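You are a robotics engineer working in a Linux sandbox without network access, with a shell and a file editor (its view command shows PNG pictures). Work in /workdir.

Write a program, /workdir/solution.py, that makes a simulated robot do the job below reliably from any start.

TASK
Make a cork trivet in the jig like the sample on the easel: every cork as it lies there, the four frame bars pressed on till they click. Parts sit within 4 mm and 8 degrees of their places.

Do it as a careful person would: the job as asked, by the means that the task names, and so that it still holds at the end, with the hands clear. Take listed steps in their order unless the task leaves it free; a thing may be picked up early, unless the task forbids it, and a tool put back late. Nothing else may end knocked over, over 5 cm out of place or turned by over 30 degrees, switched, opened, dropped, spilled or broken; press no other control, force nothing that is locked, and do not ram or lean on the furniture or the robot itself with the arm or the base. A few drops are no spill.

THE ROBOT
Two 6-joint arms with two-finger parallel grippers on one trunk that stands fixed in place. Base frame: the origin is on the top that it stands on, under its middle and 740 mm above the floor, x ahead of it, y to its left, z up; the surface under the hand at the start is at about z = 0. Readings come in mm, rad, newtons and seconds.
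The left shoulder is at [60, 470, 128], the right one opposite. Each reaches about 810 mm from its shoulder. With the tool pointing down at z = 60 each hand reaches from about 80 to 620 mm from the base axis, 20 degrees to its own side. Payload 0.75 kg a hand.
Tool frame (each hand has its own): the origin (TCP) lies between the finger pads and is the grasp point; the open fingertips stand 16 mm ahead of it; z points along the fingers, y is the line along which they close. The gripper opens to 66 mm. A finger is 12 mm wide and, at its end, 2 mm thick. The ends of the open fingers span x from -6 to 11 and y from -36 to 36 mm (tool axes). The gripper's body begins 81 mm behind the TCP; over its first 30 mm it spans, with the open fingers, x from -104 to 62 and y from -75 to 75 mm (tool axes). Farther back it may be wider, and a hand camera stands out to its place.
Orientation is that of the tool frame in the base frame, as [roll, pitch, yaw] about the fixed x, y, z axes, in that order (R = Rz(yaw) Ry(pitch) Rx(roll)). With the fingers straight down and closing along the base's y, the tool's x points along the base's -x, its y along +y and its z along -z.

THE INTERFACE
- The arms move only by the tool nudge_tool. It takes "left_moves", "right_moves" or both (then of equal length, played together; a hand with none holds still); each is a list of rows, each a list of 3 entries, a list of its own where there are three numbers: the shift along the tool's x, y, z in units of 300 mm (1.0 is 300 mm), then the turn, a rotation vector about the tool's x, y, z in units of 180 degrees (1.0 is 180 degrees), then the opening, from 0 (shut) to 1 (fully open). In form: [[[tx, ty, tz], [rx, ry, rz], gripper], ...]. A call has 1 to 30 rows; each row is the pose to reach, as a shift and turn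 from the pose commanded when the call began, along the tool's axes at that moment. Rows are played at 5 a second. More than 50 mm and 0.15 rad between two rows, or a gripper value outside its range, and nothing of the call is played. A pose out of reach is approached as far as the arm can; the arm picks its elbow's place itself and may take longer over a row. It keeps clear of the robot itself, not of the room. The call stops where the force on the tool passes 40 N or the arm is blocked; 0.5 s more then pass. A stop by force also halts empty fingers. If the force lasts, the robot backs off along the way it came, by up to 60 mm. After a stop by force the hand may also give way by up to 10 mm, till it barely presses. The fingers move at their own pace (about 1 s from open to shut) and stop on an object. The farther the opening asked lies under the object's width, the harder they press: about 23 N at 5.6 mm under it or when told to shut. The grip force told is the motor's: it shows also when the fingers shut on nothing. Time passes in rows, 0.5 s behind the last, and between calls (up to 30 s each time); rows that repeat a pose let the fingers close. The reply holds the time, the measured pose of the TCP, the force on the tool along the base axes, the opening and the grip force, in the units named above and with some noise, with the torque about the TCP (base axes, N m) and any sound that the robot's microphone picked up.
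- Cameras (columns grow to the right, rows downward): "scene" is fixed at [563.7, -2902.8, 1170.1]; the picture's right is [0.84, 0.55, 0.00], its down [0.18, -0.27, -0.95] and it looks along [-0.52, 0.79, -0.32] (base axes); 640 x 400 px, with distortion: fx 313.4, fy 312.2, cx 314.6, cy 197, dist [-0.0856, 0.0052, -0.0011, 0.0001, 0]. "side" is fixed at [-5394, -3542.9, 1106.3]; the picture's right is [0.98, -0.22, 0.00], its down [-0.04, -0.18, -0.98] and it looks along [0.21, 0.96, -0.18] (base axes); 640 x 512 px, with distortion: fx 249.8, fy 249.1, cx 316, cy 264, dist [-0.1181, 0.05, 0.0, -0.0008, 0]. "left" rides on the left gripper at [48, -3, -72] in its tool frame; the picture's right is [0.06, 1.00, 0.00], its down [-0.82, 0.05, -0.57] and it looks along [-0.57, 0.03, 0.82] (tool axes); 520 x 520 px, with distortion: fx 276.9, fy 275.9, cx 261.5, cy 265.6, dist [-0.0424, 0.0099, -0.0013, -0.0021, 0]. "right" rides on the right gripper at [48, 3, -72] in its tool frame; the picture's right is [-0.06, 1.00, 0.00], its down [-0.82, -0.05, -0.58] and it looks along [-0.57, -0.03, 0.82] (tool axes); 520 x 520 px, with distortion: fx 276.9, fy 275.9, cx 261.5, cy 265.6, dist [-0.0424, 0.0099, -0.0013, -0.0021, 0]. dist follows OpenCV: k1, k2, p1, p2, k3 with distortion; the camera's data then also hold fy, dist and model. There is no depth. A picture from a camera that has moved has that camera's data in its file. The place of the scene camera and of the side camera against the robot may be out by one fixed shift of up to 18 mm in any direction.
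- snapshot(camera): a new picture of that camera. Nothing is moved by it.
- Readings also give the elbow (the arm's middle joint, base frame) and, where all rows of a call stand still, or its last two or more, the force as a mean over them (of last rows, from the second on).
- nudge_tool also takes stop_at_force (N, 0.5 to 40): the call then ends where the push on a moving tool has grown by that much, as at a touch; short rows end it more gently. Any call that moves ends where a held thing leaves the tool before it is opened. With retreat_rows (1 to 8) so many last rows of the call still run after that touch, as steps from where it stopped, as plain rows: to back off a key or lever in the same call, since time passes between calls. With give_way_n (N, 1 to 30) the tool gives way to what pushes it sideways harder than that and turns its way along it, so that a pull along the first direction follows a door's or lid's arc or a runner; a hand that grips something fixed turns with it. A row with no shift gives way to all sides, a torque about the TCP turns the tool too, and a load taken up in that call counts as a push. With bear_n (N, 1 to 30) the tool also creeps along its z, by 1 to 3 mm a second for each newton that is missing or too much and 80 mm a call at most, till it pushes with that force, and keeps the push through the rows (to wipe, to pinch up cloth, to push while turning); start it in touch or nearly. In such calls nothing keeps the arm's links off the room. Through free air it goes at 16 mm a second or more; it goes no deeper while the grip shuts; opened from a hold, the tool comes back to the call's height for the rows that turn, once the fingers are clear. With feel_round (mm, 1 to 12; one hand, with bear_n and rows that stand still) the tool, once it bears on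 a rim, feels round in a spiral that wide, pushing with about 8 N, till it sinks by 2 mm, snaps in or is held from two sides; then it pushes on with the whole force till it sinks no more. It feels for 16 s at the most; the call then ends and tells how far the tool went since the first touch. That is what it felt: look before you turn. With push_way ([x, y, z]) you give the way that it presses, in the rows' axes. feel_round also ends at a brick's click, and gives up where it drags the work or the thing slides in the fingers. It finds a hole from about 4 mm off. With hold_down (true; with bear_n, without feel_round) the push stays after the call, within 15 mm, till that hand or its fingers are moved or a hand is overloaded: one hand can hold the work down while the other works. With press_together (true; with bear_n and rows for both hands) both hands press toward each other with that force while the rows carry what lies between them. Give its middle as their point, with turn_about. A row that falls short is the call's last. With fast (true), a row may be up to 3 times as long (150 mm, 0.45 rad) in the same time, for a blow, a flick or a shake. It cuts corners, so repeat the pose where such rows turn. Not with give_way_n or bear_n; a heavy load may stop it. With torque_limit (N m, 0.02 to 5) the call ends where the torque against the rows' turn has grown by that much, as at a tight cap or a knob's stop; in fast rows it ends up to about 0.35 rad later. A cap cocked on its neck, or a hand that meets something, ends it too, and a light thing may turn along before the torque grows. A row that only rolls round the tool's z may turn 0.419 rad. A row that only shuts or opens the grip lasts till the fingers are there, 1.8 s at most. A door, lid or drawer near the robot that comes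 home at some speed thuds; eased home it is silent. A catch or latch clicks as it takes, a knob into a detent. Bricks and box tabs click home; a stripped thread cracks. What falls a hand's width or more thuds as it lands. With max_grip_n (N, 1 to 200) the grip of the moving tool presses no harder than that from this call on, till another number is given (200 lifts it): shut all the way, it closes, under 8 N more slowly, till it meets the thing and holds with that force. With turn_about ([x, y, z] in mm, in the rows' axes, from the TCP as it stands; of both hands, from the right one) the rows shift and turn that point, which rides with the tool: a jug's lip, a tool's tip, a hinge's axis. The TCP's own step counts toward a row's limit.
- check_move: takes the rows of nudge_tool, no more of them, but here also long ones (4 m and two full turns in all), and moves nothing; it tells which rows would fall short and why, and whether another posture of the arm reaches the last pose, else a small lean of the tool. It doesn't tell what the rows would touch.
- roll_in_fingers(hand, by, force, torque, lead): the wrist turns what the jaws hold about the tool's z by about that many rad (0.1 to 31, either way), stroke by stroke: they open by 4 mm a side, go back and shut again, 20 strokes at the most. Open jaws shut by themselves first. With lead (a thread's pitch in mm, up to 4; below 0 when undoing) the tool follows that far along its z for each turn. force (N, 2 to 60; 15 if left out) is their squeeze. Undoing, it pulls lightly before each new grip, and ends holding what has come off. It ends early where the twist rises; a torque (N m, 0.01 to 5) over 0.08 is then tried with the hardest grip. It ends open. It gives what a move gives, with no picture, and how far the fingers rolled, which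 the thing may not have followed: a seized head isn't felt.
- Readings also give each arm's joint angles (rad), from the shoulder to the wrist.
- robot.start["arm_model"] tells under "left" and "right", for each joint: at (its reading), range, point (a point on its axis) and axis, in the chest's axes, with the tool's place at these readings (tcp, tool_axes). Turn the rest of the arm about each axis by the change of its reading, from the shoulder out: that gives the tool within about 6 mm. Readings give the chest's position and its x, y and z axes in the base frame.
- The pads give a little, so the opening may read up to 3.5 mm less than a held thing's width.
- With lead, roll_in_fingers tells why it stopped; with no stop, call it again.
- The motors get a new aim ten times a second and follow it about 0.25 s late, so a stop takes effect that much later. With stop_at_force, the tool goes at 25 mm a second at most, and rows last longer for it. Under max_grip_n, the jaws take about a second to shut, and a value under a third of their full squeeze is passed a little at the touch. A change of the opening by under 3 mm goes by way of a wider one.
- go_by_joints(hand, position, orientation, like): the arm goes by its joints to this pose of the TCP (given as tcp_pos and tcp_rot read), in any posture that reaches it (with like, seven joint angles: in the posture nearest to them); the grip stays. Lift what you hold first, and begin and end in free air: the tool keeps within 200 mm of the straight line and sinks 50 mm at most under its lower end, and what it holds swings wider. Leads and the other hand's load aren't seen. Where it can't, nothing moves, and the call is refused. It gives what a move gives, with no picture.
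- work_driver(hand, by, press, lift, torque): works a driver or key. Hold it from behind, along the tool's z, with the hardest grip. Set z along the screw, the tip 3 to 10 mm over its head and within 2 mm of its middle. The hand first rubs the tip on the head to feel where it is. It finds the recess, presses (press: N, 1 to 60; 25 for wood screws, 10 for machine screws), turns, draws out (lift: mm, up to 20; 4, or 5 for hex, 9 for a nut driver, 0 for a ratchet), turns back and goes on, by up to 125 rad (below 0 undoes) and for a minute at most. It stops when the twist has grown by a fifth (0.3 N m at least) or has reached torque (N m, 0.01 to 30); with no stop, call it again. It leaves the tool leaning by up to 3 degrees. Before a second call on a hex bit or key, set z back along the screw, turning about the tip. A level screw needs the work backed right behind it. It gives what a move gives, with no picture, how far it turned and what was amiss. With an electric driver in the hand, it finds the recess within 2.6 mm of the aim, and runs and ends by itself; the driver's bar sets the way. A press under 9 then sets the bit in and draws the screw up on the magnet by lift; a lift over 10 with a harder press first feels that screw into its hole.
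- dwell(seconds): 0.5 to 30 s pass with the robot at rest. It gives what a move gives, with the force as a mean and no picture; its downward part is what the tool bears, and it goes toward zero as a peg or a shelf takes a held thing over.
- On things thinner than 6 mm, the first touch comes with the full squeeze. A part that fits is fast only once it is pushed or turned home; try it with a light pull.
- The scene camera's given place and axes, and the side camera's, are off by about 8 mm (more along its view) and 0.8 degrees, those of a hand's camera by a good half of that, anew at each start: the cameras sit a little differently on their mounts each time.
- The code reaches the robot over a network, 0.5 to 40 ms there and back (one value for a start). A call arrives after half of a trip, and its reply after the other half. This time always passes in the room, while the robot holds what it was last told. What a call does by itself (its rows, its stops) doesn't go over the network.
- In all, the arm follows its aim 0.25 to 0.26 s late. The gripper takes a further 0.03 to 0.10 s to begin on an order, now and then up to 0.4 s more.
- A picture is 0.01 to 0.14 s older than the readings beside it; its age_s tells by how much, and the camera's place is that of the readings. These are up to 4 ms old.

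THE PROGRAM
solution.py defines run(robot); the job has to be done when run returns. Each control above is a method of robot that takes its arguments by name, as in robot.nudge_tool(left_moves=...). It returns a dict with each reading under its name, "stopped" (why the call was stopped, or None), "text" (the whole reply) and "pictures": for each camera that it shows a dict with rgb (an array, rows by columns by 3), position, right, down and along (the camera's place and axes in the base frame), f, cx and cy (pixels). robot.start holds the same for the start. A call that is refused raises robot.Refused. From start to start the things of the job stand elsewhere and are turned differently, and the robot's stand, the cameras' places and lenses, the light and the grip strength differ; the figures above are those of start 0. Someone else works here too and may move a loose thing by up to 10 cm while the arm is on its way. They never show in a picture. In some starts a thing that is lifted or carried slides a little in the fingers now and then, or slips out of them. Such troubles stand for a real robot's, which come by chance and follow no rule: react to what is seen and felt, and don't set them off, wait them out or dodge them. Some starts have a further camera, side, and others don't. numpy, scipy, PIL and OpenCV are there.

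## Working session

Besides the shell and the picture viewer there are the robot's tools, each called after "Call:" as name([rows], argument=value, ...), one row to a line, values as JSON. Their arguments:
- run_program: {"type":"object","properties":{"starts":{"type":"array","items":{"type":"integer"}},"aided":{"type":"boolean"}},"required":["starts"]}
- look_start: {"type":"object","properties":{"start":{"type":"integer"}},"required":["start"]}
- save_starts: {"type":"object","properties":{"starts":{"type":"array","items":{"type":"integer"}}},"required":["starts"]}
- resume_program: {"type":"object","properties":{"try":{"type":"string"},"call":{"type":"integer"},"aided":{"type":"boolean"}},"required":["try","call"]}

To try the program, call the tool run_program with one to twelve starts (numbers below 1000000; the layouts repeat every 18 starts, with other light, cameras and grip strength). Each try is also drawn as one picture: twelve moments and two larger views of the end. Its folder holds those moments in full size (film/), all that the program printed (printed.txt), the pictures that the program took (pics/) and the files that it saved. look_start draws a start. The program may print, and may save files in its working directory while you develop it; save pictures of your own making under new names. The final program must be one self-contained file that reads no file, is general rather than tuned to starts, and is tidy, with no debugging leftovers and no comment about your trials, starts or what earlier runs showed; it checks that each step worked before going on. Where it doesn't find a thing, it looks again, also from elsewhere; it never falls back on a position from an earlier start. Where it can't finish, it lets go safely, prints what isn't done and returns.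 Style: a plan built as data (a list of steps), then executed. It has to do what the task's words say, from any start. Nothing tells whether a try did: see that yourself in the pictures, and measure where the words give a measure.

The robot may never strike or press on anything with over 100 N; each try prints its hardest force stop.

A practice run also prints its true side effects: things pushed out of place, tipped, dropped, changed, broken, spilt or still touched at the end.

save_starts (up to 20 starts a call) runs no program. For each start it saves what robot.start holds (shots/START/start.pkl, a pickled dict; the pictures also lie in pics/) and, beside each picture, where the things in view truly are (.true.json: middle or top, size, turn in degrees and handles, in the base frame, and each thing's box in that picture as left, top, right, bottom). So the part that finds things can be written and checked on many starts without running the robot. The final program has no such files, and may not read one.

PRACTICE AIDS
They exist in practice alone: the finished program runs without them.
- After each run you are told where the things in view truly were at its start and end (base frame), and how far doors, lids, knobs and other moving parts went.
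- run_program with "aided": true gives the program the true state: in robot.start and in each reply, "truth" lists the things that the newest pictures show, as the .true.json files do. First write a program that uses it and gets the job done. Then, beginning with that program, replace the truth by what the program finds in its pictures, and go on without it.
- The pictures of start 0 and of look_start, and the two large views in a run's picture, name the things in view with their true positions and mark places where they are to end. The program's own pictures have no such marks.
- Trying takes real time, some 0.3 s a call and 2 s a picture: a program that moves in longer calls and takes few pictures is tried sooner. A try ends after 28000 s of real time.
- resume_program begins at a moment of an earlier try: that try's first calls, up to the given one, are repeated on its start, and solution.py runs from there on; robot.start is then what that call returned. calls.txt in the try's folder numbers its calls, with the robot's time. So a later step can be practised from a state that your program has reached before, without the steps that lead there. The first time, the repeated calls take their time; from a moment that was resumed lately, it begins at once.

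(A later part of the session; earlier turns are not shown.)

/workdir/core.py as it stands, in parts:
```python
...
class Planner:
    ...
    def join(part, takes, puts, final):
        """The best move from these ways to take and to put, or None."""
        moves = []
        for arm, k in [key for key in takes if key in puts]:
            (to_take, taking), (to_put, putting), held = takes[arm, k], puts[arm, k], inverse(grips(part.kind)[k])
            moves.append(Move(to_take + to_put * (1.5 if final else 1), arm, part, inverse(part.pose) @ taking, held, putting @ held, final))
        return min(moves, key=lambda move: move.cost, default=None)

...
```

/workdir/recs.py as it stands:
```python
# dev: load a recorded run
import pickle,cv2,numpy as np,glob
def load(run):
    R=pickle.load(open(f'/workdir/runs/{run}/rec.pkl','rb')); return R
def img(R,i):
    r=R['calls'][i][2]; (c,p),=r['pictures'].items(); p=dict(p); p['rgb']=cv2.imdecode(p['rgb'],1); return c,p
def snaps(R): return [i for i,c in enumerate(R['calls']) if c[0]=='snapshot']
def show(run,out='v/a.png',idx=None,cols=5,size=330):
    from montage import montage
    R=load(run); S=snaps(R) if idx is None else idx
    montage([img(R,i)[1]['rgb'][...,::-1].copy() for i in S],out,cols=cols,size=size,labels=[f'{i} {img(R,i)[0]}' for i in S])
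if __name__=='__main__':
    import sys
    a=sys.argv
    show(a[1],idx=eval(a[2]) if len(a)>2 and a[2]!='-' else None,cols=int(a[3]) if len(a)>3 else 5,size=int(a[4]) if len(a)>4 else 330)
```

```bash
cd /workdir; grep -v "settle" runs/024_start0/log.txt | sed -n '/^\[244.*STEP/,/^\[263/p' | cut -c1-200; python -c "
from recs import *
R=load('024_start0')
S=[i for i in snaps(R) if 250<=i<=304]; print(S)
for i in S:
    T=R['calls'][i][2].get('truth') or []
    print(i,[(t['name'][:4],np.round(t['centre']).tolist(),t['yaw']) for t in T if 'pale' in t['name'] and t['centre'][2]<17])
show('024_start0',idx=[i for i in S if i in (253,255,256,257,258,259,260,261,262,301,303)],cols=4,size=400)
"
```

```text
[244 347s] STEP laying the inner cork of the near right quarter pale
[244 347s]   move left 0.21 False [181.   308.37  18.  ] 0.79
[246 352s]   measure pale 1 [0.96 1.   1.   1.   1.   1.  ] [-0.09  0.22 -1.73  0.    0.    0.05]
[248 353s]   measure pale 1 [1.   0.96 1.   1.   1.   1.  ] [ 0.27 -0.01 -0.05  0.    0.    0.  ]
[250 357s]   gripped 42.80 [-0.62  0.85 -1.06]
[253 363s]   measure pale 6 [1.   1.    nan  nan 0.5  0.89] [ 0.66  0.08  0.96  0.    0.   -0.  ]
[259 371s]   move right 0.11 True [156.   8.  12.] 1.00
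[262 380s]   measure pale 6 [0. 0. 0. 0. 0. 0.] [0. 0. 0. 0. 0. 0.]
[262 380s]   noted p(98,16)50
[262 380s]   move left 0.09 False [235.   329.37  18.  ] 0.78
[265 389s]   measure pale 1 [1.   0.96 0.9  0.9  1.   0.92] [-0.92 -0.95 -0.85 -0.   -0.    0.05]
[267 391s]   measure pale 1 [0.85 0.77 0.9  0.9  1.   0.96] [-0.17 -0.19 -0.13  0.   -0.    0.  ]
[269 395s]   gripped 42.80 [ 0.45 -0.09 -0.91]
[272 401s]   measure pale 1 [1.   1.    nan  nan 0.62 0.67] [ 1.08 -0.05 -0.21 -0.    0.    0.  ]
[278 409s]   move right 0.05 True [180. -16.  12.] 1.00
[281 419s]   measure pale 1 [1.  1.  1.  0.8 1.  1. ] [-2.29 -0.94 -1.61  0.   -0.   -0.  ]
[283 420s]   measure pale 1 [1.   1.   1.   0.6  0.92 0.96] [ 0.37 -0.02 -0.18  0.    0.    0.  ]
[285 424s]   gripped 43.00 [-0.34  0.4  -1.34]
[288 428s]   measure pale 6 [0.77 0.96  nan  nan 0.58 0.59] [-0.05  0.2   0.95  0.   -0.   -0.  ]
[288 428s]   board 52 0 [-0.2  -0.1  -1.04  0.    0.    0.  ] [ 5.77 12.82]
[290 430s]   measure pale 4 [0.96 0.92  nan  nan 0.62 0.68] [-0.16 -0.02  0.18  0.   -0.   -0.  ]
[290 430s]   board 39 0 [-0.51  0.13 -0.17  0.    0.   -0.  ] [ 5.22 13.1 ]
[293 433s]   down [-0.31  0.82  0.97]
[298 438s]   board 77 0 [-0.53 -0.19 -0.87 -0.   -0.   -0.  ] [ 6.71 15.04]
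[298 438s]   measure pale 1 [nan nan nan nan  1.  1.] [ 0.02  0.6  -1.18 -0.    0.   -0.  ]
[298 438s]   sits laying the inner cork of the near right quarter [ 0.02  0.6  -1.18 -0.    0.   -0.  ]
[298 438s] STEP laying the inner cork of the far right quarter pale
[298 438s]   move left 1.72 False [98. 16. 18.] 0.50
[301 448s]   measure pale 6 [0.   0.04 0.   0.2  0.   0.33] [ 0.84 -3.59 -0.47 -0.   -0.    0.02]
[301 448s]   noted p(74,40)85
[303 454s]   noted p(72,38)55 p(-100,122)73 p(-102,68)73 g(200,-194)55 p(-102,96)50
[303 454s]   move left 1.12 True [-102.   68.   18.] 0.73
[303 454s] TROUBLE the left arm finds no free way
[304 458s] STEP laying the inner cork of the far right quarter pale
[304 458s]   move left 1.12 True [-102.   68.   18.] 0.73
[304 458s] TROUBLE the left arm finds no free way
[305 460s] STEP laying the inner cork of the far right quarter pale
[305 460s]   move left 1.12 True [-102.   68.   18.] 0.73
[305 460s] TROUBLE the left arm finds no free way
[306 462s] STEP laying the inner cork of the far right quarter pale
[306 462s]   move left 1.12 True [-102.   68.   18.] 0.73
[306 462s] TROUBLE the left arm finds no free way
[307 464s] STEP laying the inner cork of the far right quarter pale
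[307 464s]   move left 1.12 True [-102.   68.   18.] 0.73
[307 464s] TROUBLE the left arm finds no free way
[308 466s] STEP standing the gold-capped cork gold
[308 466s]   move right 0.01 True [ 200.  -194.    13.5] 0.55
[312 476s]   measure gold 5 [0.04 0.    nan  nan  nan  nan] [ 5.25  1.26  0.11 -0.    0.    0.  ]
[312 476s]   noted 
[312 476s]   move right 0.01 True [ 328.   -480.63   13.5 ] 1.01
[314 481s]   measure gold 1 [ 1.  1. nan nan nan nan] [ 0.26  0.17 -2.25 -0.    0.    0.  ]
[316 482s]   measure gold 1 [ 1.  1. nan nan nan nan] [ 0.12 -0.32 -0.64 -0.   -0.    0.  ]
[318 486s]   gripped 23.00 [-0.16 -0.64 -0.17]
[321 492s]   measure gold 1 [0.95 1.    nan  nan  nan  nan] [-0.37 -0.07  0.04 -0.   -0.    0.  ]
[321 492s]   board 92 0 [-0.36  0.06 -0.69  0.   -0.   -0.  ] [15.26 16.01]
[323 493s]   measure gold 1 [0.95 1.    nan  nan  nan  nan] [-0.05  0.02 -0.08 -0.   -0.    0.  ]
[323 493s]   board 77 0 [-0.05  0.   -0.21  0.   -0.    0.  ] [16.19 17.79]
[330 500s]   down [1.1  0.47 4.54]
[335 505s]   board 114 0 [-0.26  0.3  -0.64  0.   -0.   -0.  ] [15.44 15.54]
[335 505s]   measure gold 1 [1.   0.96  nan  nan  nan  nan] [ 1.22 -1.38  1.28  0.    0.   -0.  ]
[335 505s]   sits standing the gold-capped cork [ 1.22 -1.38  1.28  0.    0.   -0.  ]
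[335 505s] STEP checking the corks None
[342 517s]   board 134 0 [ 0.24  0.26 -0.01 -0.   -0.   -0.  ] [ 9.02 14.17]
[342 517s]   measure red 3 [ nan  nan  nan  nan 0.71 0.67] [-0.06  0.19 -0.01  0.   -0.   -0.  ]
[342 517s]   sits laying the middle cork of the far left quarter [-0.06  0.19 -0.01  0.   -0.   -0.  ]
[342 517s]   board 134 0 [ 0.24  0.26 -0.01 -0.   -0.   -0.  ] [ 9.02 14.17]
[342 517s]   measure red 3 [ nan  nan  nan  nan 0.58 0.83] [ 0.06  1.14 -0.11 -0.   -0.    0.  ]
[342 517s]   sits laying the middle cork of the near left quarter [ 0.06  1.14 -0.11 -0.   -0.    0.  ]
[342 517s]   board 134 0 [ 0.24  0.26 -0.01 -0.   -0.   -0.  ] [ 9.02 14.17]
[342 517s]   measure red 3 [ nan  nan  nan  nan 0.79 0.58] [0.13 1.99 0.05 0.   0.   0.01]
[342 517s]   sits laying the middle cork of the near right quarter [0.13 1.99 0.05 0.   0.   0.01]
[342 517s]   board 134 0 [ 0.24  0.26 -0.01 -0.   -0.   -0.  ] [ 9.02 14.17]
[342 517s]   measure red 3 [ nan  nan  nan  nan 0.62 0.5 ] [ 0.03  2.16  0.   -0.    0.   -0.  ]
[342 517s]   sits laying the middle cork of the far right quarter [ 0.03  2.16  0.   -0.    0.   -0.  ]
[342 517s]   board 134 0 [ 0.24  0.26 -0.01 -0.   -0.   -0.  ] [ 9.02 14.17]
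[342 517s]   measure pale 1 [ nan  nan  nan  nan 1.   0.92] [-0.09  2.1  -0.15 -0.    0.   -0.01]
[342 517s]   sits laying the outer cork of the far left quarter [-0.09  2.1  -0.15 -0.    0.   -0.01]
[342 517s]   board 134 0 [ 0.24  0.26 -0.01 -0.   -0.   -0.  ] [ 9.02 14.17]
[342 517s]   measure pale 1 [ nan  nan  nan  nan 1.   0.96] [ 0.07  1.14 -0.75 -0.    0.    0.  ]
[342 517s]   sits laying the outer cork of the near left quarter [ 0.07  1.14 -0.75 -0.    0.    0.  ]
[342 517s]   board 134 0 [ 0.24  0.26 -0.01 -0.   -0.   -0.  ] [ 9.02 14.17]
[342 517s]   measure pale 1 [ nan  nan  nan  nan 1.   0.92] [ 0.08  0.97 -0.23 -0.    0.   -0.  ]
[342 517s]   sits laying the outer cork of the near right quarter [ 0.08  0.97 -0.23 -0.    0.   -0.  ]
[342 517s]   board 134 0 [ 0.24  0.26 -0.01 -0.   -0.   -0.  ] [ 9.02 14.17]
[342 517s]   measure pale 1 [ nan  nan  nan  nan 1.   0.79] [ 0.12  1.24 -0.24 -0.   -0.    0.01]
[342 517s]   sits laying the outer cork of the far right quarter [ 0.12  1.24 -0.24 -0.   -0.    0.01]
[342 517s]   board 134 0 [ 0.24  0.26 -0.01 -0.   -0.   -0.  ] [ 9.02 14.17]
[342 517s]   measure pale 1 [nan nan nan nan  1.  1.] [ 0.02  3.17 -0.24 -0.   -0.    0.01]
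[342 517s]   sits laying the inner cork of the far left quarter [ 0.02  3.17 -0.24 -0.   -0.    0.01]
[342 517s]   board 134 0 [ 0.24  0.26 -0.01 -0.   -0.   -0.  ] [ 9.02 14.17]
[342 517s]   measure pale 3 [ nan  nan  nan  nan 1.   0.25] [-0.13  1.56 -0.18 -0.    0.   -0.  ]
[342 517s]   board 132 0 [-0.1   0.24  0.39  0.   -0.   -0.  ] [14.36  8.26]
[342 517s]   measure pale 1 [nan nan nan nan  1.  1.] [-0.01  1.02 -0.16 -0.    0.   -0.  ]
[342 517s]   sits laying the inner cork of the near left quarter [-0.01  1.02 -0.16 -0.    0.   -0.  ]
[342 517s]   board 134 0 [ 0.24  0.26 -0.01 -0.   -0.   -0.  ] [ 9.02 14.17]
[342 517s]   measure pale 1 [ nan  nan  nan  nan 1.   0.92] [ 0.13  0.56 -0.54 -0.   -0.    0.01]
[342 517s]   sits laying the inner cork of the near right quarter [ 0.13  0.56 -0.54 -0.   -0.    0.01]
[342 517s]   board 134 0 [ 0.24  0.26 -0.01 -0.   -0.   -0.  ] [ 9.02 14.17]
[342 517s]   measure pale 3 [ nan  nan  nan  nan 0.42 0.  ] [-0.01 -3.83 -0.03  0.   -0.   -0.  ]
[342 517s]   board 132 0 [-0.1   0.24  0.39  0.   -0.   -0.  ] [14.36  8.26]
[342 517s]   measure pale 3 [ nan  nan  nan  nan 0.08 0.12] [ 0.04 -1.73  0.01  0.   -0.    0.  ]
[342 517s]   board 138 0 [ 0.11  0.47 -0.69 -0.   -0.   -0.  ] [14.77  8.65]
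[342 517s]   measure pale 3 [ nan  nan  nan  nan 0.29 0.04] [-0.02 -2.56 -0.    0.   -0.   -0.  ]
[342 517s]   board 134 0 [ 0.24  0.26 -0.01 -0.   -0.   -0.  ] [ 9.02 14.17]
[342 517s]   measure gold 1 [1.   0.96  nan  nan  nan  nan] [ 1.82 -1.07  2.37  0.    0.   -0.  ]
[342 517s]   sits standing the gold-capped cork [ 1.82 -1.07  2.37  0.    0.   -0.  ]
[342 517s]   board 94 0 [ 0.04  0.41  0.4  -0.   -0.   -0.  ] [ 9.05 11.5 ]
[342 517s]   board 84 38 [-0.11 -6.17  0.36  0.   -0.   -0.  ] [14.37  8.22]
[342 517s]   board 138 0 [ 0.11  0.47 -0.69 -0.   -0.   -0.  ] [14.77  8.65]
[342 517s]   board 99 0 [ 0.06  0.03  0.5  -0.   -0.   -0.  ] [ 8.95 10.56]
[342 517s]   board 132 0 [-0.1   0.24  0.39  0.   -0.   -0.  ] [14.36  8.26]
[342 517s]   board 98 0 [ 0.16  0.07 -0.68 -0.    0.   -0.  ] [14.79  4.25]
[342 517s]   board 73 44 [-6.    0.27 -0.16 -0.    0.   -0.  ] [ 9.38 14.03]
[342 517s]   board 89 0 [-0.19  0.39  0.08  0.    0.    0.  ] [9.97 8.17]
[342 517s]   board 82 0 [ 0.37  0.68 -0.15 -0.    0.   -0.  ] [10.9   7.96]
[342 517s]   board 130 0 [ 0.22  0.22 -0.08  0.   -0.   -0.  ] [ 8.97 14.13]
[342 517s]   board 81 0 [-0.01  0.36  0.05  0.   -0.   -0.  ] [10.27  8.04]
[342 517s]   board 94 0 [ 0.04  0.46 -0.64 -0.   -0.   -0.  ] [10.15  8.77]
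[342 517s]   audit 12 0
[342 517s] STEP setting the left bar on its pegs short
[342 517s]   move right 0.07 True [ 373.   -300.63    8.  ] 0.82
[344 522s]   measure short 1 [1.   1.    nan 1.   0.67 1.  ] [ 0.66  0.17 -3.43 -0.    0.    0.01]
[346 524s]   measure short 1 [ 1.  1. nan  1.  1.  1.] [ 0.43  0.02 -0.47  0.    0.    0.  ]
[348 528s]   gripped 17.10 [-0.06  0.19 -0.62]
[350 529s]   measure short 1 [0.98 1.    nan 1.   0.75 1.  ] [-0.07  0.1   0.34  0.   -0.01  0.01]
[353 534s]   measure short 1 [0.98 0.97  nan 1.   0.92 1.  ] [-0.35  0.05  0.39  0.    0.   -0.  ]
[353 534s]   board 60 0 [-0.74  0.2  -0.22  0.    0.    0.  ] [21.22  9.68]
[356 536s]   measure short 1 [0.8  1.    nan 1.   0.83 1.  ] [-0.29  0.03  0.3   0.   -0.   -0.  ]
[356 536s]   board 25 0 [-0.22  0.61  0.01  0.    0.    0.  ] [21.11  8.5 ]
[361 542s]   down [-0.18  0.1  10.88] [2.2, 4.9, 5.2]
[363 543s]   measure short 1 [0.95 0.97  nan 1.   0.83 1.  ] [-0.22  0.01  0.23  0.    0.   -0.  ]
[363 543s]   bar at [-0.66  0.11  9.83  0.    0.   -0.  ] 9.91
[368 548s]   board 66 36 [-1.11 -0.11 -0.15  0.   -0.    0.  ] [18.63 12.85]
[368 548s] STEP setting the right bar on its pegs short
[370 551s]   noted p(76,16)55
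[372 557s]   noted 
[374 562s]   noted 
[377 573s]   noted 
[377 573s]   stray bar short 0.71 [ 265.2  -267.56    8.25    1.34    0.  ]
[381 589s]   noted p(70,39)87
[383 596s]   noted p(72,37)89 p(-86,53)72 p(-88,89)71
[385 602s]   noted p(76,37)89 g(-90,201)59
[390 618s]   noted p(70,31)91
[390 618s]   stray bar short 0.65 [194.9  236.5    9.4    1.94  -0.02]
[405 646s]   noted l(484,197)86 l(487,341)82 p(70,35)71 s(658,-232)55
[407 656s]   noted p(78,16)51
[409 662s]   noted 
[411 668s]   noted 
[414 678s]   noted 
[414 678s]   stray bar short 0.72 [ 248.95 -263.15    8.56    1.34   -0.  ]
[418 695s]   noted p(70,39)87 p(-88,69)62 p(-88,35)62
[420 702s]   noted p(72,37)89 p(-86,55)72 p(-88,91)71 p(-88,209)53
[422 708s]   noted p(76,37)90 g(-90,201)56
[427 725s]   noted p(70,31)89
[427 725s]   stray bar short 0.64 [194.67 236.19  10.83   1.95  -0.03]
[442 751s]   noted l(484,197)85 l(487,341)79 s(661,-232)55 p(70,35)67
[444 761s]   noted 
[446 766s]   noted 
[448 772s]   noted 
[451 783s]   noted 
[451 783s]   stray bar short 0.74 [319.23  15.75  27.5    3.13  -0.01]
[459 805s]   board 90 39 [ 0.11  0.01 -0.1  -0.   -0.   -0.  ] [ 8.92 15.66]
[459 805s]   measure red 3 [ nan  nan  nan  nan 0.71 0.54] [-0.02 -0.06  0.06  0.   -0.   -0.  ]
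[459 805s]   sits laying the middle cork of the far left quarter [-0.02 -0.06  0.06  0.   -0.   -0.  ]
[459 805s]   board 90 39 [ 0.11  0.01 -0.1  -0.   -0.   -0.  ] [ 8.92 15.66]
[459 805s]   measure red 3 [ nan  nan  nan  nan 0.54 0.47] [-0.01  1.17 -0.43 -0.    0.   -0.01]
[459 805s]   sits laying the middle cork of the near left quarter [-0.01  1.17 -0.43 -0.    0.   -0.01]
[459 805s]   board 90 39 [ 0.11  0.01 -0.1  -0.   -0.   -0.  ] [ 8.92 15.66]
[459 805s]   measure red 3 [ nan  nan  nan  nan 0.58 0.71] [ 0.12  2.04 -0.04 -0.   -0.    0.01]
[459 805s]   sits laying the middle cork of the near right quarter [ 0.12  2.04 -0.04 -0.   -0.    0.01]
[459 805s]   board 90 39 [ 0.11  0.01 -0.1  -0.   -0.   -0.  ] [ 8.92 15.66]
[459 805s]   measure red 3 [ nan  nan  nan  nan 0.58 0.75] [-0.08  2.12 -0.04 -0.    0.   -0.01]
[459 805s]   sits laying the middle cork of the far right quarter [-0.08  2.12 -0.04 -0.    0.   -0.01]
[459 805s]   board 90 39 [ 0.11  0.01 -0.1  -0.   -0.   -0.  ] [ 8.92 15.66]
[459 805s]   measure pale 1 [ nan  nan  nan  nan 1.   0.96] [-0.07  0.46 -0.14 -0.    0.   -0.01]
[459 805s]   sits laying the outer cork of the far left quarter [-0.07  0.46 -0.14 -0.    0.   -0.01]
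[459 805s]   board 90 39 [ 0.11  0.01 -0.1  -0.   -0.   -0.  ] [ 8.92 15.66]
[459 805s]   measure pale 1 [nan nan nan nan  1.  1.] [-0.12  1.55 -0.82 -0.    0.   -0.01]
[459 805s]   sits laying the outer cork of the near left quarter [-0.12  1.55 -0.82 -0.    0.   -0.01]
[459 805s]   board 90 39 [ 0.11  0.01 -0.1  -0.   -0.   -0.  ] [ 8.92 15.66]
[459 805s]   measure pale 1 [ nan  nan  nan  nan 0.94 1.  ] [ 0.11  1.08 -0.21 -0.    0.   -0.  ]
[459 805s]   sits laying the outer cork of the near right quarter [ 0.11  1.08 -0.21 -0.    0.   -0.  ]
[459 805s]   board 90 39 [ 0.11  0.01 -0.1  -0.   -0.   -0.  ] [ 8.92 15.66]
[459 805s]   measure pale 1 [ nan  nan  nan  nan 1.   0.88] [ 0.12  1.23 -0.23 -0.   -0.    0.01]
[459 805s]   sits laying the outer cork of the far right quarter [ 0.12  1.23 -0.23 -0.   -0.    0.01]
[459 805s]   board 90 39 [ 0.11  0.01 -0.1  -0.   -0.   -0.  ] [ 8.92 15.66]
[459 805s]   measure pale 1 [nan nan nan nan  1.  1.] [ 0.04  0.01 -0.26 -0.   -0.    0.  ]
[459 805s]   sits laying the inner cork of the far left quarter [ 0.04  0.01 -0.26 -0.   -0.    0.  ]
[459 805s]   board 90 39 [ 0.11  0.01 -0.1  -0.   -0.   -0.  ] [ 8.92 15.66]
[459 805s]   measure pale 3 [nan nan nan nan  1.  0.] [ 0.01  1.63  0.02 -0.   -0.    0.  ]
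[459 805s]   board 92 40 [-0.19 -0.14  0.47  0.    0.    0.  ] [14.57  9.08]
[459 805s]   measure pale 1 [ nan  nan  nan  nan 1.   0.96] [ 0.14  1.03 -0.32 -0.   -0.    0.  ]
[459 805s]   sits laying the inner cork of the near left quarter [ 0.14  1.03 -0.32 -0.   -0.    0.  ]
[459 805s]   board 90 39 [ 0.11  0.01 -0.1  -0.   -0.   -0.  ] [ 8.92 15.66]
[459 805s]   measure pale 1 [ nan  nan  nan  nan 1.   0.92] [ 0.15  0.58 -0.55 -0.   -0.    0.01]
[459 805s]   sits laying the inner cork of the near right quarter [ 0.15  0.58 -0.55 -0.   -0.    0.01]
[459 805s]   board 90 39 [ 0.11  0.01 -0.1  -0.   -0.   -0.  ] [ 8.92 15.66]
[459 805s]   measure pale 3 [ nan  nan  nan  nan 0.38 0.  ] [ 0.01 -3.79 -0.02  0.    0.    0.  ]
[459 805s]   board 92 40 [-0.19 -0.14  0.47  0.    0.    0.  ] [14.57  9.08]
< truncated lines 200-1177 >
...g the outer cork of the near left quarter [-0.07  1.51 -0.78 -0.    0.   -0.  ]
[1370 3442s]   board 36 94 [-0.22 -0.18  0.07 -0.    0.    0.  ] [ 9.58 16.06]
[1370 3442s]   measure pale 1 [ nan  nan  nan  nan 0.94 1.  ] [ 0.13  1.13 -0.31 -0.    0.   -0.  ]
[1370 3442s]   sits laying the outer cork of the near right quarter [ 0.13  1.13 -0.31 -0.    0.   -0.  ]
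[1370 3442s]   board 36 94 [-0.22 -0.18  0.07 -0.    0.    0.  ] [ 9.58 16.06]
[1370 3442s]   measure pale 1 [ nan  nan  nan  nan 1.   0.79] [ 0.16  0.45 -0.28 -0.   -0.    0.01]
[1370 3442s]   sits laying the outer cork of the far right quarter [ 0.16  0.45 -0.28 -0.   -0.    0.01]
[1370 3442s]   board 36 94 [-0.22 -0.18  0.07 -0.    0.    0.  ] [ 9.58 16.06]
[1370 3442s]   measure pale 1 [ nan  nan  nan  nan 1.   0.92] [-0.18 -0.15 -0.29 -0.    0.   -0.01]
[1370 3442s]   sits laying the inner cork of the far left quarter [-0.18 -0.15 -0.29 -0.    0.   -0.01]
[1370 3442s]   board 36 94 [-0.22 -0.18  0.07 -0.    0.    0.  ] [ 9.58 16.06]
[1370 3442s]   measure pale 3 [nan nan nan nan  1.  0.] [-0.04  1.73 -0.03 -0.   -0.    0.  ]
[1370 3442s]   board 49 78 [-0.59  0.02  0.67  0.    0.    0.  ] [16.13  9.39]
[1370 3442s]   measure pale 1 [ nan  nan  nan  nan 1.   0.96] [ 0.12  1.33 -0.36 -0.   -0.    0.  ]
[1370 3442s]   sits laying the inner cork of the near left quarter [ 0.12  1.33 -0.36 -0.   -0.    0.  ]
[1370 3442s]   board 36 94 [-0.22 -0.18  0.07 -0.    0.    0.  ] [ 9.58 16.06]
[1370 3442s]   measure pale 1 [ nan  nan  nan  nan 1.   0.92] [ 0.13  0.63 -0.6  -0.   -0.    0.01]
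[1370 3442s]   sits laying the inner cork of the near right quarter [ 0.13  0.63 -0.6  -0.   -0.    0.01]
[1370 3442s]   board 36 94 [-0.22 -0.18  0.07 -0.    0.    0.  ] [ 9.58 16.06]
[1370 3442s]   measure pale 3 [ nan  nan  nan  nan 0.   0.42] [0.01 0.44 0.01 0.   0.   0.  ]
[1370 3442s]   board 49 78 [-0.59  0.02  0.67  0.    0.    0.  ] [16.13  9.39]
[1370 3442s]   measure pale 3 [ nan  nan  nan  nan 0.25 0.21] [-0.07 -5.98 -0.   -0.    0.   -0.01]
[1370 3442s]   board 83 55 [-0.28 -0.01 -0.42 -0.    0.    0.  ] [16.4   8.88]
[1370 3442s]   measure pale 3 [ nan  nan  nan  nan 0.   0.46] [-0.01  1.1   0.03  0.    0.   -0.  ]
[1370 3442s]   board 36 94 [-0.22 -0.18  0.07 -0.    0.    0.  ] [ 9.58 16.06]
[1370 3442s]   measure gold 1 [ 1.  1. nan nan nan nan] [ 1.54 -1.15  2.21  0.    0.   -0.  ]
[1370 3442s]   sits standing the gold-capped cork [ 1.54 -1.15  2.21  0.    0.   -0.  ]
[1370 3442s]   board 36 94 [-0.22 -0.18  0.07 -0.    0.    0.  ] [ 9.58 16.06]
[1370 3442s]   board 2 94 [-0.12 -0.07 -0.18 -0.    0.    0.  ] [ 9.5  12.29]
[1370 3442s]   board 49 78 [-0.59  0.02  0.67  0.    0.    0.  ] [16.13  9.39]
[1370 3442s]   board 37 86 [-0.33  6.31 -0.43 -0.    0.    0.  ] [16.2   8.78]
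[1370 3442s]   board 36 94 [-0.22 -0.18  0.07 -0.    0.    0.  ] [ 9.58 16.06]
[1370 3442s]   board 34 94 [-0.23 -0.18  0.07 -0.    0.    0.  ] [ 9.6  15.97]
[1370 3442s]   board 0 79 [-0.34  0.32  0.   -0.    0.    0.  ] [11.73  9.04]
[1370 3442s]   board 39 55 [-0.42  0.05 -0.15  0.    0.    0.  ] [12.38  8.55]
[1370 3442s]   audit 14 0
[1370 3442s] STEP setting the near bar on its pegs long
[1373 3449s]   noted 
[1375 3454s]   noted s(476,-206)49
[1377 3460s]   noted 
[1380 3471s]   noted 
[1380 3471s]   stray bar long 0.68 [385.19 -47.75  27.51   1.52  -0.18]
[1382 3483s]   noted p(484,-772)73 p(436,-770)72 p(518,-804)69
[1384 3488s]   noted 
[1386 3494s]   noted p(550,-992)84 p(440,-738)67 p(550,-886)65 p(550,-844)65 p(506,-922)63 p(500,-956)60 p(468,-770)55 p(468,-812)54 p(508,-814)54 p(510,-770)54
[1388 3499s]   noted p(534,-990)85 p(486,-710)71 p(542,-710)71 p(448,-744)69 p(564,-788)65 p(430,-904)63 p(568,-752)59 p(444,-798)58 p(568,-910)55 p(486,-830)54 p(540,-860)54 p(568,-956)54 p(598,-912)
[1388 3499s]   stray bar long 0.75 [ 711.67 -946.15   12.52    1.54   -0.05]
[1388 3499s]   stray long [ 711.67 -946.15   12.52]
[1391 3513s]   noted 
[1393 3518s]   noted s(476,-206)48
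[1395 3524s]   noted 
[1398 3535s]   noted 
[1398 3535s]   stray bar long 0.65 [385.59 -49.81  27.35   1.54  -0.15]
[1400 3545s]   noted p(484,-770)73 p(516,-804)72 p(434,-770)72 p(458,-770)50
[1402 3550s]   noted 
[1404 3556s]   noted p(550,-992)76 p(440,-738)67 p(550,-886)66 p(550,-846)65 p(504,-924)64 p(498,-958)55 p(508,-814)55 p(464,-774)54 p(512,-774)53 p(464,-810)53
[1406 3562s]   noted p(534,-992)80 p(542,-710)71 p(486,-710)71 p(430,-904)69 p(564,-788)66 p(448,-744)62 p(566,-748)59 p(446,-800)57 p(536,-826)54 p(540,-864)54 p(598,-912)54 p(570,-960)54 p(486,-830)
[1406 3562s]   stray bar long 0.76 [ 705.44 -934.65   31.05    1.46   -0.25]
[1406 3562s]   stray long [ 705.44 -934.65   31.05]
[1409 3577s]   noted 
[1411 3582s]   noted s(476,-206)48
[1413 3587s]   noted 
[1416 3598s]   noted 
[1416 3598s]   stray bar long 0.67 [385.45 -48.04  27.44   1.53  -0.19]
[1418 3609s]   noted p(484,-772)73 p(434,-770)72 p(516,-804)64
[1420 3614s]   noted 
[1422 3620s]   noted p(550,-992)83 p(440,-738)67 p(550,-886)65 p(550,-844)64 p(506,-922)63 p(498,-956)61 p(510,-812)55 p(468,-770)55 p(468,-812)54 p(508,-768)54
[1424 3626s]   noted p(534,-990)87 p(486,-710)71 p(542,-710)71 p(448,-742)67 p(564,-786)60 p(568,-752)59 p(428,-902)58 p(568,-910)56 p(452,-798)55 p(536,-826)55 p(570,-958)54 p(540,-858)54 p(486,-830)
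[1424 3626s]   stray bar long 0.75 [ 708.08 -943.01   16.48    1.54   -0.06]
[1424 3626s]   stray long [ 708.08 -943.01   16.48]
[1427 3640s]   noted 
[1429 3645s]   noted 
[1431 3651s]   noted 
[1434 3662s]   noted 
[1434 3662s]   stray bar long 0.67 [385.01 -50.51  27.43   1.56  -0.12]
[1436 3672s]   noted p(484,-772)73 p(438,-772)72 p(518,-806)71
[1438 3678s]   noted 
[1440 3684s]   noted p(550,-992)80 p(440,-738)71 p(550,-886)66 p(550,-844)65 p(504,-924)64 p(496,-958)56 p(508,-814)54 p(468,-812)54 p(468,-770)54 p(508,-768)54
[1442 3689s]   noted p(534,-992)81 p(484,-710)71 p(540,-710)71 p(562,-790)65 p(566,-750)64 p(430,-904)64 p(446,-744)61 p(452,-798)55 p(564,-914)55 p(566,-956)54 p(594,-958)54 p(598,-914)54 p(484,-830)
[1442 3689s]   stray bar long 0.76 [ 676.2  -919.49   20.36    0.9     0.02]
[1442 3689s]   stray long [ 676.2  -919.49   20.36]
[1445 3703s]   noted 
[1447 3708s]   noted 
[1449 3714s]   noted 
[1452 3725s]   noted 
[1452 3725s]   stray bar long 0.68 [385.1  -51.09  27.24   1.56  -0.08]
[1454 3736s]   noted p(484,-772)73 p(436,-770)72 p(518,-804)72 p(462,-772)50
[1456 3741s]   noted 
[1458 3747s]   noted p(550,-992)76 p(550,-886)66 p(550,-846)65 p(504,-924)63 p(440,-738)63 p(498,-958)62 p(506,-814)55 p(464,-772)54 p(510,-772)54 p(468,-814)53
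[1460 3752s]   noted p(534,-992)80 p(484,-710)71 p(430,-904)70 p(540,-710)70 p(446,-742)65 p(576,-740)63 p(562,-790)60 p(598,-914)55 p(458,-794)55 p(538,-828)55 p(570,-908)55 p(490,-826)54 p(568,-958)
[1460 3752s]   stray bar long 0.77 [ 703.29 -932.2    32.78    1.46   -0.26]
[1460 3752s]   stray long [ 703.29 -932.2    32.78]
[1463 3766s]   noted 
[1465 3771s]   noted 
[1467 3777s]   noted 
[1470 3788s]   noted 
[1470 3788s]   stray bar long 0.67 [384.96 -48.48  27.7    1.53  -0.17]
[1472 3798s]   noted p(484,-772)73 p(434,-770)72 p(516,-804)67
[1474 3803s]   noted 
[1476 3809s]   noted p(550,-992)82 p(440,-738)68 p(550,-886)66 p(550,-844)65 p(504,-924)63 p(498,-956)59 p(468,-812)54 p(512,-808)54 p(464,-774)54 p(512,-774)54
[1478 3815s]   noted p(534,-992)82 p(484,-710)70 p(540,-710)70 p(564,-788)70 p(430,-906)68 p(568,-750)61 p(446,-744)61 p(444,-798)55 p(596,-912)55 p(566,-912)54 p(568,-958)54 p(490,-826)54 p(596,-956)
[1478 3815s]   stray bar long 0.77 [ 679.07 -922.78   16.31    0.91    0.02]
[1478 3815s]   stray long [ 679.07 -922.78   16.31]
[1481 3829s]   noted 
[1483 3835s]   noted 
[1485 3840s]   noted 
[1488 3851s]   noted 
[1488 3851s]   stray bar long 0.65 [385.38 -50.39  27.74   1.54  -0.14]
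[1490 3862s]   noted p(484,-772)73 p(434,-770)72 p(518,-804)67
[1492 3868s]   noted 
[1494 3874s]   noted p(550,-992)81 p(440,-738)67 p(550,-844)66 p(550,-886)66 p(504,-924)63 p(498,-956)59 p(510,-772)55 p(508,-812)54 p(466,-812)54 p(464,-772)54
[1496 3880s]   noted p(534,-990)84 p(486,-710)71 p(540,-710)70 p(430,-904)64 p(564,-786)63 p(448,-742)62 p(576,-740)58 p(448,-800)56 p(564,-914)55 p(540,-860)54 p(486,-862)54 p(568,-956)54 p(598,-914)
[1496 3880s]   stray bar long 0.75 [ 638.54 -919.8    29.04    1.54   -0.06]
[1496 3880s]   stray long [ 638.54 -919.8    29.04]
[1499 3895s]   noted 
[1501 3900s]   noted s(476,-206)48
[1503 3906s]   noted 
[1506 3917s]   noted 
[1506 3917s]   stray bar long 0.67 [384.57 -45.79  27.74   1.52  -0.22]
[1508 3928s]   noted p(484,-772)73 p(438,-770)72 p(518,-804)69
[1510 3933s]   noted 
[1512 3940s]   noted p(550,-992)78 p(440,-738)70 p(550,-886)66 p(550,-844)65 p(504,-924)64 p(498,-958)55 p(464,-808)54 p(508,-814)54 p(468,-770)54 p(512,-774)53
[1514 3945s]   noted p(534,-992)85 p(540,-710)70 p(484,-710)70 p(446,-744)67 p(430,-904)63 p(562,-788)62 p(574,-742)60 p(444,-798)60 p(592,-908)55 p(568,-958)55 p(490,-826)54 p(486,-862)54 p(538,-862)
[1514 3945s]   stray bar long 0.77 [ 708.49 -941.24   19.31    1.56   -0.02]
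[1514 3945s]   stray long [ 708.49 -941.24   19.31]
[1514 3945s] TROUBLE no such part could be got at
[1518 3961s]   noted p(474,-711)79 p(400,-797)75 p(426,-757)73 p(484,-759)73 p(518,-791)65 p(460,-757)49
[1520 3967s]   noted p(492,-905)77
[1522 3973s]   noted p(456,-933)66 p(506,-933)65 p(452,-775)64 p(416,-687)58 p(548,-893)55 p(548,-845)55 p(506,-767)55 p(484,-933)55 p(502,-815)54 p(426,-731)54
[1524 3978s]   noted p(506,-859)74 p(462,-811)68 p(508,-693)67 p(470,-693)67 p(424,-719)57 p(540,-723)56 p(574,-935)55 p(428,-777)54 p(542,-893)54 p(542,-933)54 p(574,-893)54 p(518,-809)53 p(536,-767)
[1524 3978s]   stray bar long 0.75 [ 632.93 -885.21   36.4     1.57    0.05]
[1524 3978s]   stray long [ 632.93 -885.21   36.4 ]
[1524 3978s] STEP pressing the far bar home long
[1528 3996s]   board 65 30 [-0.25  0.91  0.65 -0.    0.    0.  ] [13.24 12.45]
[1531 4002s]   touch [ 1.04 -0.52  4.53]
[1532 4004s] TEXT heard: snap
[1532 4004s]   press 8 [ 1.82  0.79 -1.53] [7.5, 8.0, 16.4] 1
[1533 4006s] STEP pressing the left bar home short
[1535 4007s]   board 19 39 [-0.48  1.01  0.17  0.    0.    0.  ] [ 5.1  14.53]
[1538 4013s]   touch [ 0.62 -0.57  4.77]
[1539 4014s] TEXT heard: snap
[1539 4014s]   press 8 [ 0.98  0.43 -0.42] [6.6, 11.9, 17.3] 2
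[1540 4016s] STEP checking the trivet None
[1548 4032s]   board 35 94 [-0.07  0.27 -0.3  -0.    0.    0.  ] [ 9.64 15.71]
[1548 4032s]   measure red 3 [ nan  nan  nan  nan 0.54 0.71] [ 0.03 -0.09  0.1   0.    0.    0.  ]
[1548 4032s]   sits laying the middle cork of the far left quarter [ 0.03 -0.09  0.1   0.    0.    0.  ]
[1548 4032s]   board 35 94 [-0.07  0.27 -0.3  -0.    0.    0.  ] [ 9.64 15.71]
[1548 4032s]   measure red 3 [ nan  nan  nan  nan 0.58 0.83] [ 0.05  1.12 -0.08 -0.   -0.   -0.  ]
[1548 4032s]   sits laying the middle cork of the near left quarter [ 0.05  1.12 -0.08 -0.   -0.   -0.  ]
[1548 4032s]   board 35 94 [-0.07  0.27 -0.3  -0.    0.    0.  ] [ 9.64 15.71]
[1548 4032s]   measure red 3 [ nan  nan  nan  nan 0.54 0.71] [ 0.11  1.92  0.1  -0.   -0.    0.01]
[1548 4032s]   sits laying the middle cork of the near right quarter [ 0.11  1.92  0.1  -0.   -0.    0.01]
[1548 4032s]   board 35 94 [-0.07  0.27 -0.3  -0.    0.    0.  ] [ 9.64 15.71]
[1548 4032s]   measure red 3 [ nan  nan  nan  nan 0.96 0.5 ] [ 0.06  0.93  0.04  0.   -0.   -0.  ]
[1548 4032s]   sits laying the middle cork of the far right quarter [ 0.06  0.93  0.04  0.   -0.   -0.  ]
[1548 4032s]   board 35 94 [-0.07  0.27 -0.3  -0.    0.    0.  ] [ 9.64 15.71]
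[1548 4032s]   measure pale 1 [nan nan nan nan  1.  1.] [-0.09  0.87 -0.08 -0.    0.   -0.01]
[1548 4032s]   sits laying the outer cork of the far left quarter [-0.09  0.87 -0.08 -0.    0.   -0.01]
[1548 4032s]   board 35 94 [-0.07  0.27 -0.3  -0.    0.    0.  ] [ 9.64 15.71]
[1548 4032s]   measure pale 1 [nan nan nan nan  1.  1.] [-0.11  1.29 -0.65 -0.    0.   -0.  ]
[1548 4032s]   sits laying the outer cork of the near left quarter [-0.11  1.29 -0.65 -0.    0.   -0.  ]
[1548 4032s]   board 35 94 [-0.07  0.27 -0.3  -0.    0.    0.  ] [ 9.64 15.71]
[1548 4032s]   measure pale 1 [ nan  nan  nan  nan 0.96 1.  ] [ 0.08  0.96 -0.41 -0.    0.   -0.  ]
[1548 4032s]   sits laying the outer cork of the near right quarter [ 0.08  0.96 -0.41 -0.    0.   -0.  ]
[1548 4032s]   board 35 94 [-0.07  0.27 -0.3  -0.    0.    0.  ] [ 9.64 15.71]
[1548 4032s]   measure pale 1 [ nan  nan  nan  nan 1.   0.92] [ 0.07  0.79 -0.04 -0.   -0.    0.  ]
[1548 4032s]   sits laying the outer cork of the far right quarter [ 0.07  0.79 -0.04 -0.   -0.    0.  ]
[1548 4032s]   board 35 94 [-0.07  0.27 -0.3  -0.    0.    0.  ] [ 9.64 15.71]
[1548 4032s]   measure pale 1 [ nan  nan  nan  nan 1.   0.96] [-0.11  0.18 -0.13 -0.    0.   -0.  ]
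[1548 4032s]   sits laying the inner cork of the far left quarter [-0.11  0.18 -0.13 -0.    0.   -0.  ]
[1548 4032s]   board 35 94 [-0.07  0.27 -0.3  -0.    0.    0.  ] [ 9.64 15.71]
[1548 4032s]   measure pale 1 [ nan  nan  nan  nan 1.   0.79] [ 0.06  1.48 -0.76 -0.   -0.    0.  ]
[1548 4032s]   sits laying the inner cork of the near left quarter [ 0.06  1.48 -0.76 -0.   -0.    0.  ]
[1548 4032s]   board 35 94 [-0.07  0.27 -0.3  -0.    0.    0.  ] [ 9.64 15.71]
[1548 4032s]   measure pale 1 [ nan  nan  nan  nan 1.   0.96] [ 0.11  0.46 -0.45 -0.   -0.    0.01]
[1548 4032s]   sits laying the inner cork of the near right quarter [ 0.11  0.46 -0.45 -0.   -0.    0.01]
[1548 4032s]   board 35 94 [-0.07  0.27 -0.3  -0.    0.    0.  ] [ 9.64 15.71]
[1548 4032s]   measure pale 3 [ nan  nan  nan  nan 0.38 0.33] [ 0.02 -4.07 -0.09 -0.    0.    0.  ]
[1548 4032s]   board 50 80 [-0.37  0.41 -0.17  0.    0.    0.  ] [15.54  9.21]
[1548 4032s]   measure pale 3 [ nan  nan  nan  nan 0.08 0.33] [-0.03  3.12  0.02  0.   -0.   -0.  ]
[1548 4032s]   board 82 55 [-0.13  0.33 -1.33 -0.    0.    0.  ] [16.41  7.94]
[1548 4032s]   measure pale 3 [ nan  nan  nan  nan 0.04 0.42] [-0.    0.97  0.02  0.   -0.    0.  ]
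[1548 4032s]   board 35 94 [-0.07  0.27 -0.3  -0.    0.    0.  ] [ 9.64 15.71]
[1548 4032s]   measure gold 1 [ 1.  1. nan nan nan nan] [ 1.82 -1.09  2.83  0.    0.   -0.  ]
[1548 4032s]   sits standing the gold-capped cork [ 1.82 -1.09  2.83  0.    0.   -0.  ]
[1548 4032s]   audit 14 0
[1550 4037s] real 4346.31 cpu 1098.93
[253, 262, 265, 267, 272, 281, 283, 288, 290, 298, 301, 303]
253 []
262 [('pale', [93.0, 29.0, 12.0], -146.0)]
265 [('pale', [70.0, 36.0, 12.0], -145.0)]
267 [('pale', [70.0, 36.0, 12.0], -145.0)]
272 [('pale', [70.0, 36.0, 12.0], -145.0)]
281 [('pale', [182.0, -16.0, 12.0], -120.0), ('pale', [70.0, 36.0, 12.0], -145.0)]
283 [('pale', [182.0, -16.0, 12.0], -120.0), ('pale', [70.0, 36.0, 12.0], -145.0)]
288 [('pale', [70.0, 36.0, 12.0], -145.0)]
290 [('pale', [70.0, 36.0, 12.0], -145.0)]
298 [('pale', [70.0, 36.0, 12.0], -145.0)]
301 [('pale', [70.0, 36.0, 12.0], -145.0)]
303 [('pale', [70.0, 36.0, 12.0], -145.0)]
```

View /workdir/v/a.png

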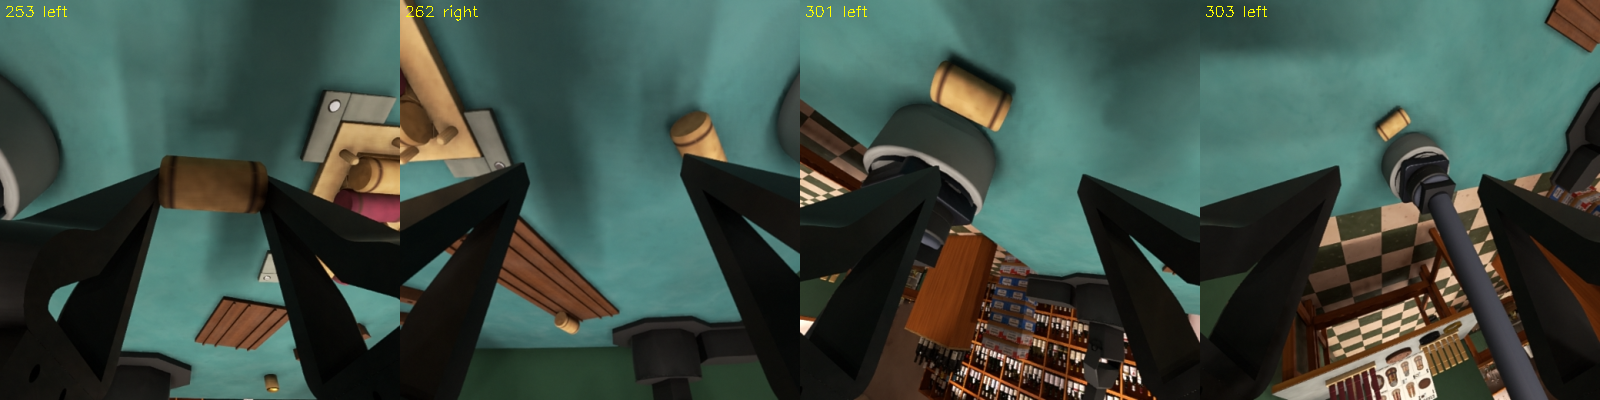

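```bash
cd /workdir; cat > y1.py <<'E'
# how far laid-down corks moved
import glob,re,numpy as np
for d in sorted(glob.glob('runs/0[12][0-9]_start*/log.txt')):
    if int(d[5:8])<17: continue
    L=open(d).read().splitlines(); kind=None
    for i,l in enumerate(L):
        if 'STEP' in l: kind=l.split()[-1]
        if ' move ' in l and 'False' in l and kind in('pale','red'):
            nxt=[k for k in range(i+1,min(i+80,len(L))) if ' move ' in L[k] or 'TROUBLE' in L[k]]
            if not nxt or 'TROUBLE' in L[nxt[0]] or ' 12.' not in L[nxt[0]]: continue
            m=[x for x in L[nxt[0]+1:nxt[0]+3] if 'measure' in x or 'noted' in x]
            print(d[5:16],L[nxt[0]].split('] ',1)[1][7:50],'|',' '.join(x.split('] [')[-1][:20] if 'measure' in x else x[12:50] for x in m))
E
python y1.py | cut -c1-140 | head -50
```

```text
020_start0/ right 0.11 True [156.   8.  12.] 1.00 | -2.47  0.04 -1.7   0
020_start10 right 0.11 True [156.   8.  12.] 1.00 | -4.45  0.16 -2.18  0
020_start4/ left 0.44 True [132. -16.  12.] 1.00 |  1.31  1.15 -3.43  0
020_start9/ left 0.11 True [180.  56.  12.] 1.00 | 0. 0. 0. 0. 0. 0.] noted r(158,96)83 g(240,-14)56
021_start11 right 0.05 True [180.   8.  12.] 1.00 | -1.87  1.41 -1.89  0
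022_start13 left 0.05 True [180.   8.  12.] 1.00 | -1.88 -1.31 -3.83  0
023_start13 left 0.05 True [180.   8.  12.] 1.00 | -1.77 -0.05 -3.44  0
023_start15 left 0.05 True [180.  56.  12.] 1.00 | -2.47 -0.62 -2.38  0
023_start6/ left 0.05 True [156.   8.  12.] 1.00 | -2.61 -1.64 -3.64  0
024_start0/ right 0.11 True [156.   8.  12.] 1.00 | 0. 0. 0. 0. 0. 0.]  noted p(98,16)50
024_start0/ right 0.05 True [180. -16.  12.] 1.00 | -2.29 -0.94 -1.61  0
024_start6/ left 0.05 True [156.   8.  12.] 1.00 | -2.32 -1.43 -3.44  0
```

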